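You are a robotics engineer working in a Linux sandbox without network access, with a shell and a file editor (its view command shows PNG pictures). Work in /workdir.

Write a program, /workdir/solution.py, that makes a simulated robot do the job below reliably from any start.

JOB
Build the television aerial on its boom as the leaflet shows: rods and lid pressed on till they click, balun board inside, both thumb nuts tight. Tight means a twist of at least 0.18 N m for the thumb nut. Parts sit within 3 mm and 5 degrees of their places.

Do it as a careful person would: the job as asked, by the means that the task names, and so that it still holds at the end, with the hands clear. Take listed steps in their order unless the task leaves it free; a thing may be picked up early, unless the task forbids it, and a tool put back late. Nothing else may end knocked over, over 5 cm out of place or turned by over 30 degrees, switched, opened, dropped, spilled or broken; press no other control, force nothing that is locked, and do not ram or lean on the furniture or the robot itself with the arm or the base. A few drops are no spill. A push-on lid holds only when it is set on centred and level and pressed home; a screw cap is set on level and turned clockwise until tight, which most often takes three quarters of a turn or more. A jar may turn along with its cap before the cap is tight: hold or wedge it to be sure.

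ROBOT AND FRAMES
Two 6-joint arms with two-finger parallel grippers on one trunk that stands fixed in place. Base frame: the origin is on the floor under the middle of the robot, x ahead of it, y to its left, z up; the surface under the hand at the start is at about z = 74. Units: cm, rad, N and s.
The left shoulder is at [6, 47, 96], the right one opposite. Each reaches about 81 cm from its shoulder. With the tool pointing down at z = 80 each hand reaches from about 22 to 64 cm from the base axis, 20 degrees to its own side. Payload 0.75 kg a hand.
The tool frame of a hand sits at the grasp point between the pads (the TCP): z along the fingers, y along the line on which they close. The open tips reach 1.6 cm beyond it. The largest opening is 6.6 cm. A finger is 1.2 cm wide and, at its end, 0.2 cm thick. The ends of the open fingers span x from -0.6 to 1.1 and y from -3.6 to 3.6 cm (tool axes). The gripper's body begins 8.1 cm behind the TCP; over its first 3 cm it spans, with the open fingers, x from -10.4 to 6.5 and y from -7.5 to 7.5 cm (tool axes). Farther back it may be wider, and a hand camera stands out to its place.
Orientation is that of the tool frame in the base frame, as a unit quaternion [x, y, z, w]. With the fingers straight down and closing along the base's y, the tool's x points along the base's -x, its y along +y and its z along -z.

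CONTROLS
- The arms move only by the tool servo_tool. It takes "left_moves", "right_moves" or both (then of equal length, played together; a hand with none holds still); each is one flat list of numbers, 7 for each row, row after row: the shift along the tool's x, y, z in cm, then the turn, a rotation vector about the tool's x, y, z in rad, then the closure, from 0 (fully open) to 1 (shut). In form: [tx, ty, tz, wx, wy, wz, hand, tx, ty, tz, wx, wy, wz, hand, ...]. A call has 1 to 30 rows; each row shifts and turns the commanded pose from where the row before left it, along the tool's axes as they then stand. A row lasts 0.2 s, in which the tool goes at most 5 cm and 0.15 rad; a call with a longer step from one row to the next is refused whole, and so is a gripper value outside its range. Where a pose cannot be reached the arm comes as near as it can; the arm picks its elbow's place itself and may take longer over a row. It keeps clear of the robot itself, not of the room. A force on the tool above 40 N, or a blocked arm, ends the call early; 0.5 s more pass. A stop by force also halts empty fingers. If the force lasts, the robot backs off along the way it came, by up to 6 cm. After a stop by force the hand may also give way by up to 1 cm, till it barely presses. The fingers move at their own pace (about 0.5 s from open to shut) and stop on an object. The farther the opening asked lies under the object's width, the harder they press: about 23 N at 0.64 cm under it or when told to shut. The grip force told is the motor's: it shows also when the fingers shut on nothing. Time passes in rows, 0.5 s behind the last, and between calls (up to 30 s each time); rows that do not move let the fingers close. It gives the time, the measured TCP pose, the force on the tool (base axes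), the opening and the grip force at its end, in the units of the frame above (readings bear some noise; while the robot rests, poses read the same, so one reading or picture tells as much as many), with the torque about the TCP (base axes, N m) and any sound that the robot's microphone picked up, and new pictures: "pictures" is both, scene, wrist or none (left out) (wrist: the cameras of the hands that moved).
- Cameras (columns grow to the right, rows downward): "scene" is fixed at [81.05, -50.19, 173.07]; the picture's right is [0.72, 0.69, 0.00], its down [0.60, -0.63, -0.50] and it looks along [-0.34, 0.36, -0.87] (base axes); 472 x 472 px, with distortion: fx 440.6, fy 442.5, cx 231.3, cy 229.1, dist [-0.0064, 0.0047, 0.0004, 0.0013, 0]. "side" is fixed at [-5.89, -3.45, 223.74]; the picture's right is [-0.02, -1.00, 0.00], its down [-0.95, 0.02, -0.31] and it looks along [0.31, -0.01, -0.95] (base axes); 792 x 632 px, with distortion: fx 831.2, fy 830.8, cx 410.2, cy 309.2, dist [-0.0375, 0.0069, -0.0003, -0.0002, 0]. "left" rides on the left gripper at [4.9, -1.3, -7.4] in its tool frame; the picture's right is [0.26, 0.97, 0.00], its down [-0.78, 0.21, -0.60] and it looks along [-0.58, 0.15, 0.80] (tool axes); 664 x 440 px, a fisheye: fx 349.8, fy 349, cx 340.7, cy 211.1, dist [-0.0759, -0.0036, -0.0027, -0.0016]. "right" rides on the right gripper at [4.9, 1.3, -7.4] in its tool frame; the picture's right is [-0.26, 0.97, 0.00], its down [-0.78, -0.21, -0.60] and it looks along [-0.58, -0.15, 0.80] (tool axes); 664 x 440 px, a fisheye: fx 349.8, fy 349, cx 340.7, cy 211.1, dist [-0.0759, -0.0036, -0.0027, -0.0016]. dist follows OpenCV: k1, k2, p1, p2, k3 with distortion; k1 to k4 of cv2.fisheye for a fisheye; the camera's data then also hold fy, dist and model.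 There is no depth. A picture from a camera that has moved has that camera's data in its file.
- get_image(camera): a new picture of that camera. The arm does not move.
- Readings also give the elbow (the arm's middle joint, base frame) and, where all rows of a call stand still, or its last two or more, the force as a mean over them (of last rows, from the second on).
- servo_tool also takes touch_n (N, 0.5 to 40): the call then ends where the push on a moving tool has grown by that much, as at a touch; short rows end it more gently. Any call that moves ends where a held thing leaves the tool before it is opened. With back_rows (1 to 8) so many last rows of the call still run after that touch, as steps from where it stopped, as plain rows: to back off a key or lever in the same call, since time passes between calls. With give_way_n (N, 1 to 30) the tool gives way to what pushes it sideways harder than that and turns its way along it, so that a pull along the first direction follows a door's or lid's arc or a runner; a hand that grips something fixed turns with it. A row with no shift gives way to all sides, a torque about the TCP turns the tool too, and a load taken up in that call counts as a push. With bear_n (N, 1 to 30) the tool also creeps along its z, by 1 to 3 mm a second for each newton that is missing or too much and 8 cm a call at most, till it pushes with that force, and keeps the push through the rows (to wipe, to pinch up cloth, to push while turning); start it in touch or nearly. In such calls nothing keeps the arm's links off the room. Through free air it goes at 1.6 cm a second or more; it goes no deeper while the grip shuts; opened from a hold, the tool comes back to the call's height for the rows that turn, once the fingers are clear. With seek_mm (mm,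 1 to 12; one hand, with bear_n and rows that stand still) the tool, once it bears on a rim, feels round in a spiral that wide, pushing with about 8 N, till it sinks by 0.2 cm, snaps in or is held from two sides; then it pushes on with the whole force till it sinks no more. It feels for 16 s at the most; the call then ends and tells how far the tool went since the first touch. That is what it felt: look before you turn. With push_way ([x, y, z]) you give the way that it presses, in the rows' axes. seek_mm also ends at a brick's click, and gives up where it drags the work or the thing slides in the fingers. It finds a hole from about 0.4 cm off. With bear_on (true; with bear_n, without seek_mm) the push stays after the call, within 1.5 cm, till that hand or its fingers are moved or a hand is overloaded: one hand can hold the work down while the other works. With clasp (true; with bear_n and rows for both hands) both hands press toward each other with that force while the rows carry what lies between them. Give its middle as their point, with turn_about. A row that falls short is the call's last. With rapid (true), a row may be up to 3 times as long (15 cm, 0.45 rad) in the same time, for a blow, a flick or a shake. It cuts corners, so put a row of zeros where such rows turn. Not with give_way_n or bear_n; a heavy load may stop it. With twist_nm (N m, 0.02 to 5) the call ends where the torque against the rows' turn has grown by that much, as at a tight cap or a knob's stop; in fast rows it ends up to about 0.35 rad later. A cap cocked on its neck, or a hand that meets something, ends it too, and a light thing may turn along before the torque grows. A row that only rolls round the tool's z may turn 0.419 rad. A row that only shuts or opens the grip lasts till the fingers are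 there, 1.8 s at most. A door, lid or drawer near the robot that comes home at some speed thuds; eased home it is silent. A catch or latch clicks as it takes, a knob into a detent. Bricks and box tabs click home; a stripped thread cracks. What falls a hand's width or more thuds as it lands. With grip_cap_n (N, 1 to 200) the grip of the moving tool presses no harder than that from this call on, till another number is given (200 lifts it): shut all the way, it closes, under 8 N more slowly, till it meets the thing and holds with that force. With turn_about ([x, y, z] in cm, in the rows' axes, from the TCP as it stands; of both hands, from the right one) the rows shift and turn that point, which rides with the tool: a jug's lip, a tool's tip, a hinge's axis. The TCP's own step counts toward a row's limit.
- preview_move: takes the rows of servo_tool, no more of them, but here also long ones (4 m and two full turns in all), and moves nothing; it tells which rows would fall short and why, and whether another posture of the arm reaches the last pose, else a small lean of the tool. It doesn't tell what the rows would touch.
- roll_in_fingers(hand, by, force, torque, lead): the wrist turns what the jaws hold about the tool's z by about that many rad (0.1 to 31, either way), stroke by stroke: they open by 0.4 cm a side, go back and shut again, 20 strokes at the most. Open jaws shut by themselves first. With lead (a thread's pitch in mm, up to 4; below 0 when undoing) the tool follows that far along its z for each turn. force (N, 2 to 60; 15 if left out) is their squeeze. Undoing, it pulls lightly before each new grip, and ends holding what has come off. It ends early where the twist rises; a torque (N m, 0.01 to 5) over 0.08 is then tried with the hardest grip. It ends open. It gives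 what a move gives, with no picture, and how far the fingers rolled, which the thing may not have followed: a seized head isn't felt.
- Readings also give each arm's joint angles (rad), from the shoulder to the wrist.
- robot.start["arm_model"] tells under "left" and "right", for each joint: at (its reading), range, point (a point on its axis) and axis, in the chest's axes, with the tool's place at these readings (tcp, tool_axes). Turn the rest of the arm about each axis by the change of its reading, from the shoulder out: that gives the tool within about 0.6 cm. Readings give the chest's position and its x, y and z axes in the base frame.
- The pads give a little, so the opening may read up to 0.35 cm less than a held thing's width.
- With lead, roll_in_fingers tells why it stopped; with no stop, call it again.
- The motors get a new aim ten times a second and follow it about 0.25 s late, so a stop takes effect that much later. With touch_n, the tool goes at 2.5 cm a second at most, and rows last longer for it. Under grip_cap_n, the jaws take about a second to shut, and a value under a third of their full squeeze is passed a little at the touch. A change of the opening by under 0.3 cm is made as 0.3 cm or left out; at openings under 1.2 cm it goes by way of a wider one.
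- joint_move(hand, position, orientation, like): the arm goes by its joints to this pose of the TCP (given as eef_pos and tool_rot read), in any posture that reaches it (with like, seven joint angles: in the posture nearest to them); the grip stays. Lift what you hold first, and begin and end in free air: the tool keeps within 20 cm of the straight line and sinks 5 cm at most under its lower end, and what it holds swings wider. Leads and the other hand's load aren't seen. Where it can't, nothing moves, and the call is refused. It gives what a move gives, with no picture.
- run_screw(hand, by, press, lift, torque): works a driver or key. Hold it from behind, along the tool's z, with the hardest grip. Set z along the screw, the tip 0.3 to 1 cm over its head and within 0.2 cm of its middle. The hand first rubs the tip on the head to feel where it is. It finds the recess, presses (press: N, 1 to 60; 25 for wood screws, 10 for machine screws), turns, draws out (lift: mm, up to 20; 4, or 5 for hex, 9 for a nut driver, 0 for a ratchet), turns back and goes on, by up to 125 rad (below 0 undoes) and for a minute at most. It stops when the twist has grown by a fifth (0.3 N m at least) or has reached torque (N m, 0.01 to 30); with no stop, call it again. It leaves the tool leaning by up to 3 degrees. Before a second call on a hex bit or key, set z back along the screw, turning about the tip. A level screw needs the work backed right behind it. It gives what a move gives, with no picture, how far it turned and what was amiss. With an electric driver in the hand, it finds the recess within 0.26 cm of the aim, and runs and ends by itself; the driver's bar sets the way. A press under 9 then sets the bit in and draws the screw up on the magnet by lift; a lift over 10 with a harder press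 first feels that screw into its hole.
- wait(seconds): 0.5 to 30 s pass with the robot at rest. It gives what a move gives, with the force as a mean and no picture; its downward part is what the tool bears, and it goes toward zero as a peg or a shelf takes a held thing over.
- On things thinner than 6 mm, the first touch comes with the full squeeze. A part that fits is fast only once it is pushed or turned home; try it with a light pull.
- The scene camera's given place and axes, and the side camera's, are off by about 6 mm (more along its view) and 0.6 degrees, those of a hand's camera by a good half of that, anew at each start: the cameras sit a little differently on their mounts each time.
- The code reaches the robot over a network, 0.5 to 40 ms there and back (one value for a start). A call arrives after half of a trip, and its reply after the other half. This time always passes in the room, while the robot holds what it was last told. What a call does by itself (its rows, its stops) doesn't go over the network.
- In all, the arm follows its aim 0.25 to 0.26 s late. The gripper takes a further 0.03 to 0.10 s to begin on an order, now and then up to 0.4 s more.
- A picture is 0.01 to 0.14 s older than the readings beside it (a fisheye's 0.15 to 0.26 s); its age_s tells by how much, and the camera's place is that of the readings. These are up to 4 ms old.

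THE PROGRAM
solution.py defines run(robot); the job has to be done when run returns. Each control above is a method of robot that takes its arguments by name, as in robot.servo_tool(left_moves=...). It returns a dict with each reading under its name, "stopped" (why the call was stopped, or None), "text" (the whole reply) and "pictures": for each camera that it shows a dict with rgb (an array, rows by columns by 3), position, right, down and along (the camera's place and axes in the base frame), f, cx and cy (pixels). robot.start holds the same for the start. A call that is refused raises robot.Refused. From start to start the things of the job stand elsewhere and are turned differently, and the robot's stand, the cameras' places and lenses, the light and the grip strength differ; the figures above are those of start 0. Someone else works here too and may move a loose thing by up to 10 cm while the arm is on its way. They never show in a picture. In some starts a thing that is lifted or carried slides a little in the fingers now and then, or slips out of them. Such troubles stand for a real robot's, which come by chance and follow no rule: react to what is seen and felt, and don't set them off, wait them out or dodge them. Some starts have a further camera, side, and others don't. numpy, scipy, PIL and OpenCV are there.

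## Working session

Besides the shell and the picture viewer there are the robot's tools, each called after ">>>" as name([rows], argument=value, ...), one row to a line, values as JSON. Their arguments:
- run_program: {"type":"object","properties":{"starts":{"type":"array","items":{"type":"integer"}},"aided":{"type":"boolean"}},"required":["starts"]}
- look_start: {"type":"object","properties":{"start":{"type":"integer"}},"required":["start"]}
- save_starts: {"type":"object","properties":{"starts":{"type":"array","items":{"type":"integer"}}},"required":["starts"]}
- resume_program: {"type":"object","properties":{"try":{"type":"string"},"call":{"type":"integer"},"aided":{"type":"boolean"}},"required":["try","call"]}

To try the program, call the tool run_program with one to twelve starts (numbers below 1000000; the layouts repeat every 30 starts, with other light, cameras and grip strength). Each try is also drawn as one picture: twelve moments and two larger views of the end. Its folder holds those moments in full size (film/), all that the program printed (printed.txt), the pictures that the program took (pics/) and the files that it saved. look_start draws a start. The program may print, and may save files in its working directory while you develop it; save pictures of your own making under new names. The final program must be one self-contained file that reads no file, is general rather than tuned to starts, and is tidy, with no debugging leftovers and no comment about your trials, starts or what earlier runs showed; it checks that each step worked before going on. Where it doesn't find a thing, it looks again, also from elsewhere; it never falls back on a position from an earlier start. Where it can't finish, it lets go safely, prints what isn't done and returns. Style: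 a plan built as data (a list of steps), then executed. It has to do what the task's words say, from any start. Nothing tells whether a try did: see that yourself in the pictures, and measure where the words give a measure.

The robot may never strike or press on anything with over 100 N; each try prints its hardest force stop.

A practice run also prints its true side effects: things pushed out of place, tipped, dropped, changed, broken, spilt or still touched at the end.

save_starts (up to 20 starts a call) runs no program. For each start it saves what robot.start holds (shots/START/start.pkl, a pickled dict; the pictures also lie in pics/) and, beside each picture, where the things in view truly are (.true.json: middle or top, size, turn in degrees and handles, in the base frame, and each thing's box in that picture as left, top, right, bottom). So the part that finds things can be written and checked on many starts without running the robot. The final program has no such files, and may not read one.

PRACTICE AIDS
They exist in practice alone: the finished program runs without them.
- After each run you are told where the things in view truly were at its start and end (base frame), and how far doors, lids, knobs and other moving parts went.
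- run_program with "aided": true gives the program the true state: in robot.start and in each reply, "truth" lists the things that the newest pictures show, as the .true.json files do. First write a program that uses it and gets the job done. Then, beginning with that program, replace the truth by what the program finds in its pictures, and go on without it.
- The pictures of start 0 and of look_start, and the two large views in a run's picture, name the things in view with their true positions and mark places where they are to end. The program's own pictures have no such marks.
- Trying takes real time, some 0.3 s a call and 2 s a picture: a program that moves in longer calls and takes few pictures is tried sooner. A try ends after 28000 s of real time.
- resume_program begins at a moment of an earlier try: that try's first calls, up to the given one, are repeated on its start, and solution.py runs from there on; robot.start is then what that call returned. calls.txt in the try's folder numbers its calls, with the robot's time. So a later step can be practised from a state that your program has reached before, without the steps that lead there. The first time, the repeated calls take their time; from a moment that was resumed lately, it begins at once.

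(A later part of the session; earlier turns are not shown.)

View /workdir/pics/f.png

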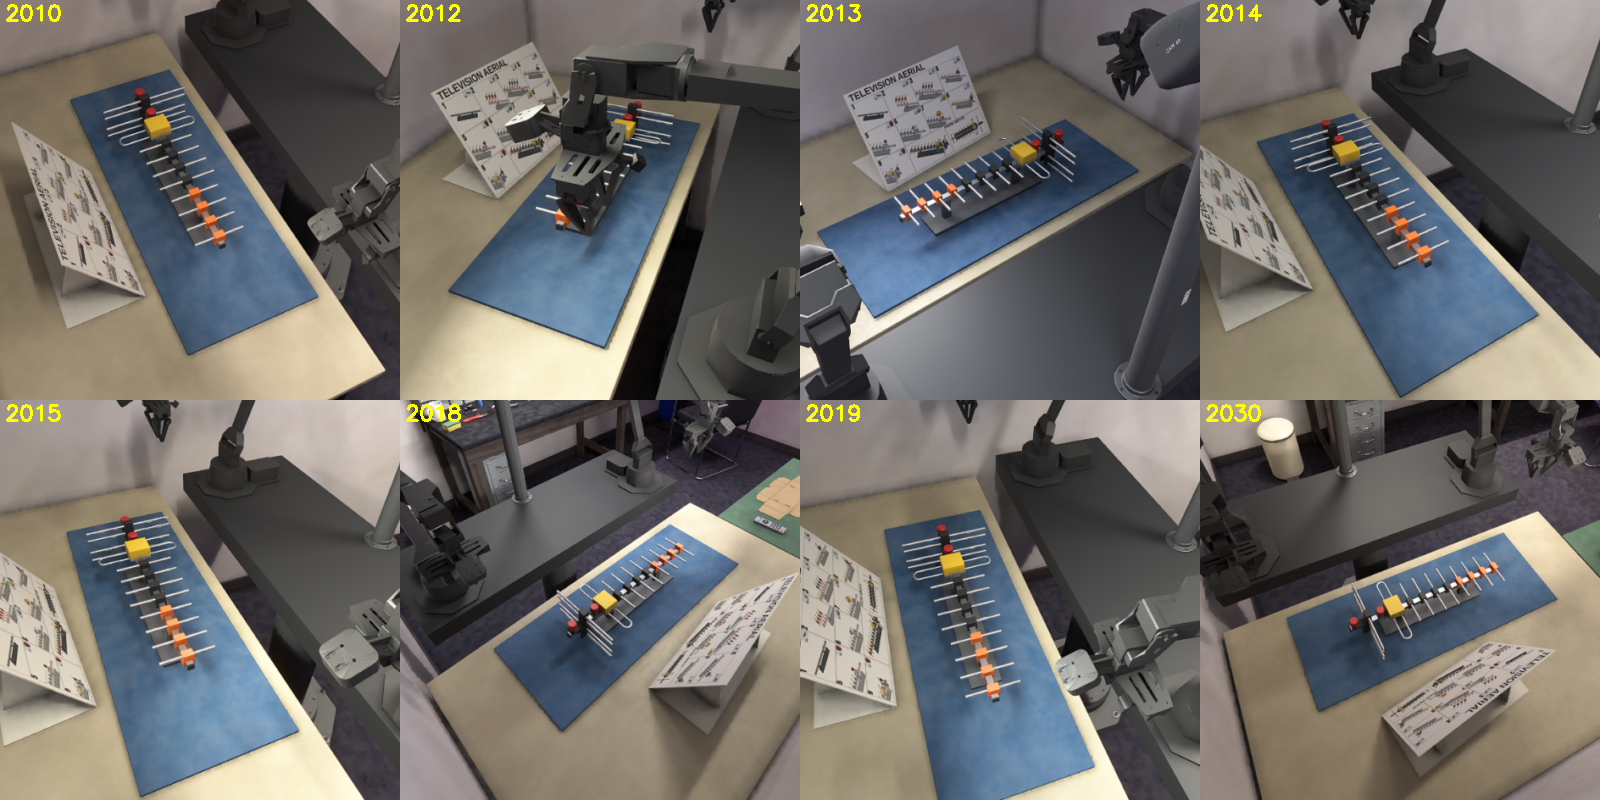

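View /workdir/runs/038_start2019/film.png

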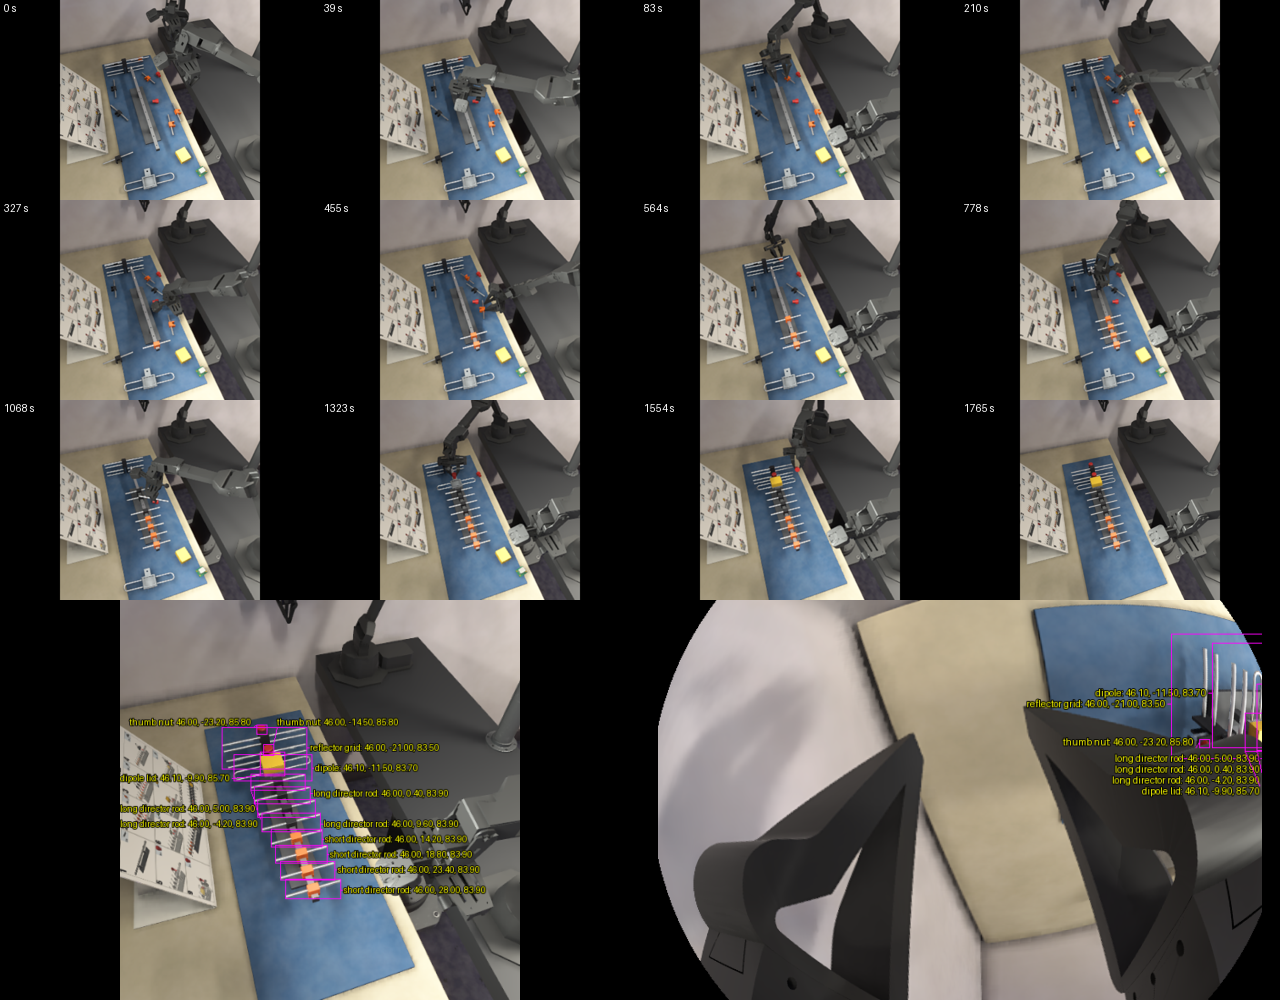

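>>> run_program(starts=[2027,2031,2032,2033,2034,2035,2036,2037])

```text
start 2027: the program ran to its end; ended at 1480 s after 700 calls; force stops 0; side effects: none; picture: runs/039_start2027/film.png
truly, at the start (base frame, cm): dipole middle [50.5, 31.9, 76.2], turned -90.0 degrees; balun board middle [35.7, 41.4, 75.9], turned 95.0 degrees; reflector grid middle [49.0, -37.3, 80.2], turned -90.0 degrees; short director rod middle [29.8, 14.9, 75.7], turned 43.0 degrees; short director rod middle [38.0, -6.1, 75.7], turned 164.0 degrees; short director rod middle [31.6, -26.5, 75.7], turned -111.0 degrees; short director rod middle [29.0, -45.9, 75.7], turned -144.0 degrees; long director rod middle [59.7, 17.5, 76.3], turned 0.0 degrees; long director rod middle [59.7, -0.5, 76.3], turned 0.0 degrees; long director rod middle [58.0, -22.2, 75.7], turned 3.0 degrees; long director rod middle [53.5, -48.2, 75.6], turned -77.0 degrees; dipole lid middle [33.2, 30.0, 76.1], turned -95.0 degrees; thumb nut middle [40.4, -44.5, 76.1], turned -93.0 degrees; thumb nut middle [36.8, -17.9, 76.1], turned -19.0 degrees; aerial boom middle [46.0, -2.5, 80.0], turned -90.0 degrees; blue job board middle [46.0, -2.5, 74.4], turned -90.0 degrees
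truly, at the end (base frame, cm): dipole middle [46.0, -16.7, 83.7], turned -90.0 degrees; balun board middle [46.1, -15.0, 85.2], turned 90.0 degrees; reflector grid middle [46.0, -26.0, 83.5], turned -90.0 degrees; short director rod middle [46.0, 23.0, 83.9], turned 90.0 degrees; short director rod middle [46.0, 13.8, 83.9], turned 90.0 degrees; short director rod middle [46.0, 9.2, 83.9], turned 90.0 degrees; short director rod middle [46.0, 18.4, 83.9], turned 90.0 degrees; long director rod middle [46.0, 4.6, 83.9], turned 90.0 degrees; long director rod middle [46.0, -9.2, 83.9], turned -90.0 degrees; long director rod middle [46.0, 0.0, 83.9], turned 90.0 degrees; long director rod middle [46.0, -4.6, 83.9], turned 90.0 degrees; dipole lid middle [46.0, -15.1, 85.7], turned -90.0 degrees; thumb nut middle [46.0, -28.2, 85.8], turned 87.0 degrees; thumb nut middle [46.0, -19.5, 85.8], turned 70.0 degrees

start 2031: the program ran to its end; ended at 1554 s after 704 calls; force stops 0; side effects: none; picture: runs/039_start2031/film.png
truly, at the start (base frame, cm): dipole middle [51.3, 32.8, 76.2], turned 84.0 degrees; balun board middle [31.6, 16.2, 75.9], turned -1.0 degrees; reflector grid middle [49.0, -37.3, 80.2], turned -90.0 degrees; short director rod middle [34.0, 23.9, 75.7], turned -83.0 degrees; short director rod middle [34.0, 4.0, 75.7], turned 114.0 degrees; short director rod middle [33.3, -19.6, 75.7], turned 67.0 degrees; short director rod middle [32.2, -47.9, 75.6], turned -90.0 degrees; long director rod middle [58.6, 19.3, 75.7], turned -144.0 degrees; long director rod middle [54.8, 1.3, 75.7], turned -13.0 degrees; long director rod middle [55.7, -19.9, 75.7], turned 31.0 degrees; long director rod middle [47.5, -44.5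, 75.7], turned 89.0 degrees; dipole lid middle [32.1, 41.9, 76.1], turned -26.0 degrees; thumb nut middle [35.9, -28.6, 76.1], turned 101.0 degrees; thumb nut middle [37.4, -10.9, 76.1], turned 118.0 degrees; aerial boom middle [46.0, -2.5, 80.0], turned -90.0 degrees; blue job board middle [46.0, -2.5, 74.4], turned -90.0 degrees
truly, at the end (base frame, cm): dipole middle [46.0, -16.7, 83.7], turned -90.0 degrees; balun board middle [45.9, -15.1, 85.2], turned 90.0 degrees; reflector grid middle [46.0, -26.0, 83.5], turned -90.0 degrees; short director rod middle [46.0, 9.2, 83.9], turned 90.0 degrees; short director rod middle [46.0, 18.4, 83.9], turned 90.0 degrees; short director rod middle [46.0, 23.0, 83.9], turned 90.0 degrees; short director rod middle [46.0, 13.8, 83.9], turned 90.0 degrees; long director rod middle [46.0, 4.6, 83.9], turned 90.0 degrees; long director rod middle [46.0, -4.6, 83.9], turned 90.0 degrees; long director rod middle [46.0, 0.0, 83.9], turned 90.0 degrees; long director rod middle [46.0, -9.2, 83.9], turned 90.0 degrees; dipole lid middle [46.0, -15.1, 85.7], turned -90.0 degrees; thumb nut middle [46.0, -28.2, 85.8], turned 40.0 degrees; thumb nut middle [46.0, -19.5, 85.8], turned 52.0 degrees
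press on the four short rods: the short rod lies differently
press on the four short rods: the long rod lies differently

start 2032: the program ran to its end; ended at 1531 s after 710 calls; force stops 0; side effects: none; picture: runs/039_start2032/film.png
truly, at the start (base frame, cm): dipole middle [60.0, 29.9, 76.2], turned -98.0 degrees; balun board middle [30.0, 28.9, 75.9], turned 140.0 degrees; reflector grid middle [49.0, -42.3, 80.2], turned -90.0 degrees; short director rod middle [32.7, -4.0, 75.7], turned -73.0 degrees; short director rod middle [32.2, -11.0, 75.7], turned 93.0 degrees; short director rod middle [30.6, -23.8, 75.7], turned -2.0 degrees; short director rod middle [37.4, -52.6, 75.7], turned -135.0 degrees; long director rod middle [53.8, 2.4, 75.7], turned -17.0 degrees; long director rod middle [59.7, -5.5, 76.3], turned 0.0 degrees; long director rod middle [59.7, -23.5, 76.3], turned 0.0 degrees; long director rod middle [54.0, -48.0, 76.3], turned 90.0 degrees; dipole lid middle [40.9, 38.0, 76.0], turned -155.0 degrees; thumb nut middle [36.4, -24.7, 76.1], turned 71.0 degrees; thumb nut middle [34.7, -30.2, 76.1], turned 94.0 degrees; aerial boom middle [46.0, -7.5, 80.0], turned -90.0 degrees; blue job board middle [46.0, -7.5, 74.4], turned -90.0 degrees
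truly, at the end (base frame, cm): dipole middle [46.0, -21.6, 83.7], turned -90.0 degrees; balun board middle [46.0, -20.0, 85.2], turned 90.0 degrees; reflector grid middle [46.0, -31.0, 83.5], turned -90.0 degrees; short director rod middle [46.0, 13.4, 83.9], turned 90.0 degrees; short director rod middle [46.0, 18.0, 83.9], turned 90.0 degrees; short director rod middle [46.0, 4.2, 83.9], turned 91.0 degrees; short director rod middle [46.0, 8.8, 83.9], turned 90.0 degrees; long director rod middle [46.0, -5.0, 83.9], turned 90.0 degrees; long director rod middle [46.0, -0.4, 83.9], turned -90.0 degrees; long director rod middle [46.0, -9.6, 83.9], turned 90.0 degrees; long director rod middle [46.0, -14.2, 83.9], turned -90.0 degrees; dipole lid middle [46.0, -20.0, 85.7], turned 90.0 degrees; thumb nut middle [46.0, -24.5, 85.8], turned 83.0 degrees; thumb nut middle [46.0, -33.2, 85.8], turned 55.0 degrees
truly, parts that move: brown mailer right inner wall turns from 90 (shut) to 0 (open) degrees: 0 at the start, 0 to 0 on the way, 0 at the end
press on the four short rods: the short rod has slid too far in the fingers
press on the four short rods: stopped in row 7 (left hand): the held thing left the tool; the commanded pose is now the measured one

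start 2033: the program ran to its end; ended at 1884 s after 806 calls; force stops 0; side effects: none; picture: runs/039_start2033/film.png
truly, at the start (base frame, cm): dipole middle [50.5, 36.9, 76.2], turned -90.0 degrees; balun board middle [28.4, 41.0, 75.7], turned 15.0 degrees; reflector grid middle [49.0, -32.3, 80.2], turned -90.0 degrees; short director rod middle [34.4, 13.8, 75.7], turned -48.0 degrees; short director rod middle [34.0, -2.3, 75.7], turned -45.0 degrees; short director rod middle [33.6, -18.8, 75.7], turned -54.0 degrees; short director rod middle [41.5, -44.1, 75.3], turned -90.0 degrees; long director rod middle [59.7, 22.5, 76.3], turned 0.0 degrees; long director rod middle [55.8, 2.7, 75.7], turned -34.0 degrees; long director rod middle [57.5, -13.7, 75.7], turned -3.0 degrees; long director rod middle [54.0, -38.0, 76.3], turned 90.0 degrees; dipole lid middle [38.0, 23.9, 76.1], turned 175.0 degrees; thumb nut middle [30.0, -44.4, 75.4], turned -85.0 degrees; thumb nut middle [27.2, -36.2, 75.4], turned 166.0 degrees; aerial boom middle [46.0, 2.5, 80.0], turned -90.0 degrees; blue job board middle [46.0, 2.5, 74.4], turned -90.0 degrees
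truly, at the end (base frame, cm): dipole middle [46.0, -11.5, 83.7], turned -90.0 degrees; balun board middle [46.0, -10.0, 85.2], turned 90.0 degrees; reflector grid middle [46.0, -21.0, 83.5], turned -90.0 degrees; short director rod middle [46.0, 28.0, 83.9], turned 90.0 degrees; short director rod middle [46.0, 23.4, 83.9], turned 90.0 degrees; short director rod middle [46.0, 14.2, 83.9], turned 90.0 degrees; short director rod middle [46.0, 18.8, 83.9], turned 90.0 degrees; long director rod middle [46.0, 9.6, 83.9], turned -90.0 degrees; long director rod middle [46.0, 5.0, 83.9], turned 90.0 degrees; long director rod middle [46.0, 0.4, 83.9], turned 90.0 degrees; long director rod middle [46.0, -4.2, 83.9], turned 90.0 degrees; dipole lid middle [46.0, -9.9, 85.7], turned -90.0 degrees; thumb nut middle [46.0, -14.5, 85.8], turned -6.0 degrees; thumb nut middle [46.0, -23.2, 85.8], turned 114.0 degrees
lay the balun board in: the balun board lies differently
lay the balun board in: the balun board lies differently

start 2034: the program ran to its end; ended at 5522 s after 1196 calls; force stops 0; side effects: aerial dipole on the floor; picture: runs/039_start2034/film.png
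truly, at the start (base frame, cm): dipole middle [55.7, 27.0, 76.2], turned 89.0 degrees; balun board middle [28.4, 30.2, 75.7], turned -168.0 degrees; reflector grid middle [49.0, -42.3, 80.2], turned -90.0 degrees; short director rod middle [33.4, 17.5, 75.7], turned -78.0 degrees; short director rod middle [28.0, 2.2, 75.4], turned -180.0 degrees; short director rod middle [33.6, -10.4, 75.7], turned 64.0 degrees; short director rod middle [32.6, -54.9, 75.5], turned -111.0 degrees; long director rod middle [58.2, 13.2, 75.7], turned -162.0 degrees; long director rod middle [59.7, -5.5, 76.3], turned 0.0 degrees; long director rod middle [53.2, -16.9, 75.7], turned 3.0 degrees; long director rod middle [56.2, -51.3, 75.7], turned 92.0 degrees; dipole lid middle [40.4, 38.6, 75.9], turned 155.0 degrees; thumb nut middle [32.2, -31.2, 76.1], turned 164.0 degrees; thumb nut middle [36.1, -20.9, 76.1], turned 86.0 degrees; aerial boom middle [46.0, -7.5, 80.0], turned -90.0 degrees; blue job board middle [46.0, -7.5, 74.4], turned -90.0 degrees
truly, at the end (base frame, cm): dipole middle [18.6, 26.6, 1.4], turned -65.0 degrees; balun board middle [28.2, 30.2, 75.7], turned -170.0 degrees; reflector grid middle [34.5, 4.5, 80.2], turned 0.0 degrees; short director rod middle [46.0, 13.4, 83.9], turned 90.0 degrees; short director rod middle [46.0, 18.0, 83.9], turned 90.0 degrees; short director rod middle [46.0, 8.8, 83.9], turned 90.0 degrees; short director rod middle [46.0, 4.2, 83.9], turned 90.0 degrees; long director rod middle [46.0, -0.4, 83.9], turned 90.0 degrees; long director rod middle [46.0, -14.2, 83.9], turned 90.0 degrees; long director rod middle [46.0, -5.0, 83.9], turned 90.0 degrees; long director rod middle [46.0, -9.6, 83.9], turned 90.0 degrees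; dipole lid middle [40.4, 38.7, 75.9], turned 155.0 degrees; thumb nut middle [32.2, -30.9, 76.1], turned 84.0 degrees; thumb nut middle [32.5, -14.8, 76.5], turned 90.0 degrees
truly, parts that move: brown mailer right inner wall turns from 90 (shut) to 0 (open) degrees: 0 at the start, 0 to 0 on the way, 0 at the end
press on the four short rods: stopped in row 6 (left hand): the held thing left the tool; the commanded pose is now the measured one
press on the four long rods: the long rod lies differently
set the dipole on its stud: stopped in row 10 (right hand): the held thing left the tool; the commanded pose is now the measured one
set the dipole on its stud: the dipole is not where it lay
set the dipole on its stud: no way to bring a dipole to its place
set the dipole on its stud: the dipole is not where it lay
set the dipole on its stud: the dipole is not where it lay
set the dipole on its stud: no way to bring a dipole to its place
set the dipole on its stud: no way to bring a dipole to its place
set the dipole on its stud: no way to bring a dipole to its place
set the dipole on its stud: the dipole is not where it lay
set the dipole on its stud: the dipole is not where it lay
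set the dipole on its stud: the dipole is not where it lay
set the dipole on its stud: no way to bring a dipole to its place
Not done: set the dipole on its stud; tighten the dipole's thumb nut; lay the balun board in; press on the lid; set the reflector on its stud; tighten the reflector's thumb nut

start 2035: the program ran to its end; ended at 1919 s after 838 calls; force stops 0; side effects: none; picture: runs/039_start2035/film.png
truly, at the start (base frame, cm): dipole middle [50.5, 26.9, 76.2], turned -90.0 degrees; balun board middle [48.5, 35.1, 75.9], turned 148.0 degrees; reflector grid middle [49.0, -42.3, 80.2], turned -90.0 degrees; short director rod middle [27.1, 11.0, 75.6], turned -157.0 degrees; short director rod middle [32.0, -6.5, 75.7], turned -26.0 degrees; short director rod middle [31.9, -19.3, 75.7], turned -81.0 degrees; short director rod middle [32.8, -50.9, 75.7], turned -165.0 degrees; long director rod middle [59.4, 13.3, 75.7], turned 14.0 degrees; long director rod middle [56.9, -4.9, 75.7], turned 154.0 degrees; long director rod middle [69.1, -43.6, 74.9], turned -4.0 degrees; long director rod middle [54.0, -48.0, 76.3], turned 90.0 degrees; dipole lid middle [33.2, 25.0, 76.1], turned -95.0 degrees; thumb nut middle [39.6, -3.4, 76.1], turned 1.0 degrees; thumb nut middle [29.2, -39.0, 76.1], turned 57.0 degrees; aerial boom middle [46.0, -7.5, 80.0], turned -90.0 degrees; blue job board middle [46.0, -7.5, 74.4], turned -90.0 degrees
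truly, at the end (base frame, cm): dipole middle [46.0, -21.7, 83.7], turned -90.0 degrees; balun board middle [46.0, -20.1, 85.2], turned 90.0 degrees; reflector grid middle [46.0, -31.1, 83.5], turned -90.0 degrees; short director rod middle [46.0, 8.8, 83.9], turned 90.0 degrees; short director rod middle [46.0, 4.2, 83.9], turned 90.0 degrees; short director rod middle [46.0, 18.0, 83.9], turned 90.0 degrees; short director rod middle [46.0, 13.4, 83.9], turned 90.0 degrees; long director rod middle [46.0, -0.4, 83.9], turned 90.0 degrees; long director rod middle [46.0, -9.6, 83.9], turned 90.0 degrees; long director rod middle [46.0, -5.0, 83.9], turned 90.0 degrees; long director rod middle [46.0, -14.2, 83.9], turned -90.0 degrees; dipole lid middle [46.0, -20.1, 85.7], turned 90.0 degrees; thumb nut middle [46.0, -33.2, 85.8], turned 56.0 degrees; thumb nut middle [46.0, -24.5, 85.8], turned 39.0 degrees
press on the four short rods: the short rod lies differently
press on the four short rods: the short rod lies differently
press on the four short rods: the short rod lies differently
press on the four long rods: missed the long rod
set the dipole on its stud: stopped in row 5 (left hand): the held thing left the tool; the commanded pose is now the measured one
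set the dipole on its stud: stopped in row 5 (right hand): the held thing left the tool; the commanded pose is now the measured one

start 2036: the program ran to its end; ended at 1523 s after 746 calls; force stops 0; side effects: none; picture: runs/039_start2036/film.png
truly, at the start (base frame, cm): dipole middle [50.5, 26.9, 76.2], turned -90.0 degrees; balun board middle [30.2, 26.8, 75.9], turned 22.0 degrees; reflector grid middle [49.0, -42.3, 80.2], turned -90.0 degrees; short director rod middle [29.7, 10.2, 75.7], turned 21.0 degrees; short director rod middle [32.6, -1.5, 75.7], turned -126.0 degrees; short director rod middle [30.6, -50.7, 75.7], turned 108.0 degrees; short director rod middle [34.4, -31.2, 75.7], turned 86.0 degrees; long director rod middle [54.6, 12.7, 75.7], turned -11.0 degrees; long director rod middle [54.4, -9.3, 75.7], turned -179.0 degrees; long director rod middle [62.7, -29.7, 75.7], turned -121.0 degrees; long director rod middle [60.8, -54.2, 75.3], turned -90.0 degrees; dipole lid middle [42.1, 37.3, 76.1], turned 114.0 degrees; thumb nut middle [36.8, -15.6, 76.1], turned 40.0 degrees; thumb nut middle [30.7, -41.1, 76.1], turned 167.0 degrees; aerial boom middle [46.0, -7.5, 80.0], turned -90.0 degrees; blue job board middle [46.0, -7.5, 74.4], turned -90.0 degrees
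truly, at the end (base frame, cm): dipole middle [46.0, -21.6, 83.7], turned -90.0 degrees; balun board middle [46.1, -19.9, 85.2], turned 90.0 degrees; reflector grid middle [46.0, -31.0, 83.5], turned -90.0 degrees; short director rod middle [46.0, 18.0, 83.9], turned 90.0 degrees; short director rod middle [46.0, 4.2, 83.9], turned 90.0 degrees; short director rod middle [46.0, 8.8, 83.9], turned 90.0 degrees; short director rod middle [46.0, 13.4, 83.9], turned 90.0 degrees; long director rod middle [46.0, -9.6, 83.9], turned 90.0 degrees; long director rod middle [46.0, -14.2, 83.9], turned 90.0 degrees; long director rod middle [46.0, -0.4, 83.9], turned 90.0 degrees; long director rod middle [46.0, -5.0, 83.9], turned 90.0 degrees; dipole lid middle [46.0, -20.0, 85.7], turned 90.0 degrees; thumb nut middle [46.0, -24.5, 85.8], turned 56.0 degrees; thumb nut middle [46.0, -33.2, 85.8], turned 66.0 degrees

start 2037: the program ran to its end; ended at 1601 s after 761 calls; force stops 0; side effects: none; picture: runs/039_start2037/film.png
truly, at the start (base frame, cm): dipole middle [53.2, 30.2, 76.2], turned 95.0 degrees; balun board middle [36.9, 32.7, 75.9], turned 37.0 degrees; reflector grid middle [49.0, -42.3, 80.2], turned -90.0 degrees; short director rod middle [33.8, 0.6, 75.7], turned -59.0 degrees; short director rod middle [32.0, -9.6, 75.7], turned -70.0 degrees; short director rod middle [30.8, -26.7, 75.7], turned 7.0 degrees; short director rod middle [30.8, -40.6, 75.7], turned 133.0 degrees; long director rod middle [60.1, 5.3, 75.7], turned 3.0 degrees; long director rod middle [55.0, -21.0, 75.7], turned 1.0 degrees; long director rod middle [62.0, -19.1, 75.7], turned -5.0 degrees; long director rod middle [57.4, -50.9, 75.7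], turned -116.0 degrees; dipole lid middle [36.3, 16.2, 76.1], turned 51.0 degrees; thumb nut middle [33.0, -53.4, 75.5], turned -160.0 degrees; thumb nut middle [38.1, -28.9, 76.1], turned 150.0 degrees; aerial boom middle [46.0, -7.5, 80.0], turned -90.0 degrees; blue job board middle [46.0, -7.5, 74.4], turned -90.0 degrees
truly, at the end (base frame, cm): dipole middle [46.0, -21.7, 83.7], turned -90.0 degrees; balun board middle [46.0, -20.0, 85.2], turned -90.0 degrees; reflector grid middle [46.0, -31.1, 83.5], turned -90.0 degrees; short director rod middle [46.0, 8.8, 83.9], turned 90.0 degrees; short director rod middle [46.0, 4.2, 83.9], turned 90.0 degrees; short director rod middle [46.0, 18.0, 83.9], turned 90.0 degrees; short director rod middle [46.0, 13.4, 83.9], turned 90.0 degrees; long director rod middle [46.0, -9.6, 83.9], turned 90.0 degrees; long director rod middle [46.0, -5.0, 83.9], turned 90.0 degrees; long director rod middle [46.0, -0.4, 83.9], turned 90.0 degrees; long director rod middle [46.0, -14.2, 83.9], turned 90.0 degrees; dipole lid middle [46.0, -20.1, 85.7], turned 90.0 degrees; thumb nut middle [46.0, -33.2, 85.8], turned 96.0 degrees; thumb nut middle [46.0, -24.5, 85.8], turned 39.0 degrees
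```

```bash
cd /workdir && cmp solution.py runs/039_start2034/solution.py && echo "same file as run"; ls runs/039_start2034/film
```

```text
same file as run
00_0s.png
01_82s.png
02_266s.png
03_436s.png
04_839s.png
05_1321s.png
06_1838s.png
07_2565s.png
08_3563s.png
09_4221s.png
10_4955s.png
11_5522s.png
```

View /workdir/runs/039_start2034/film.png

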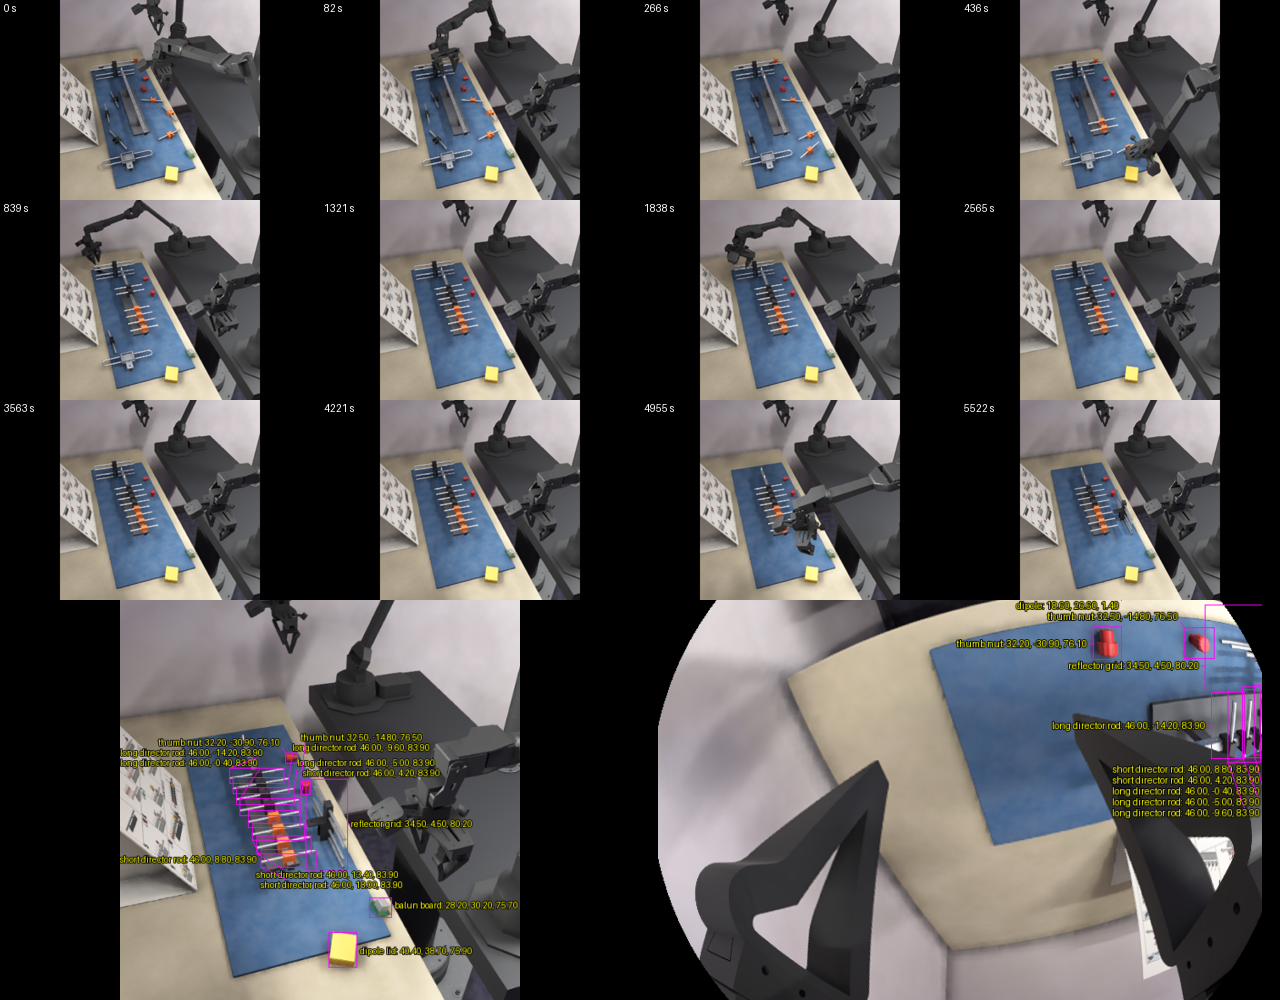

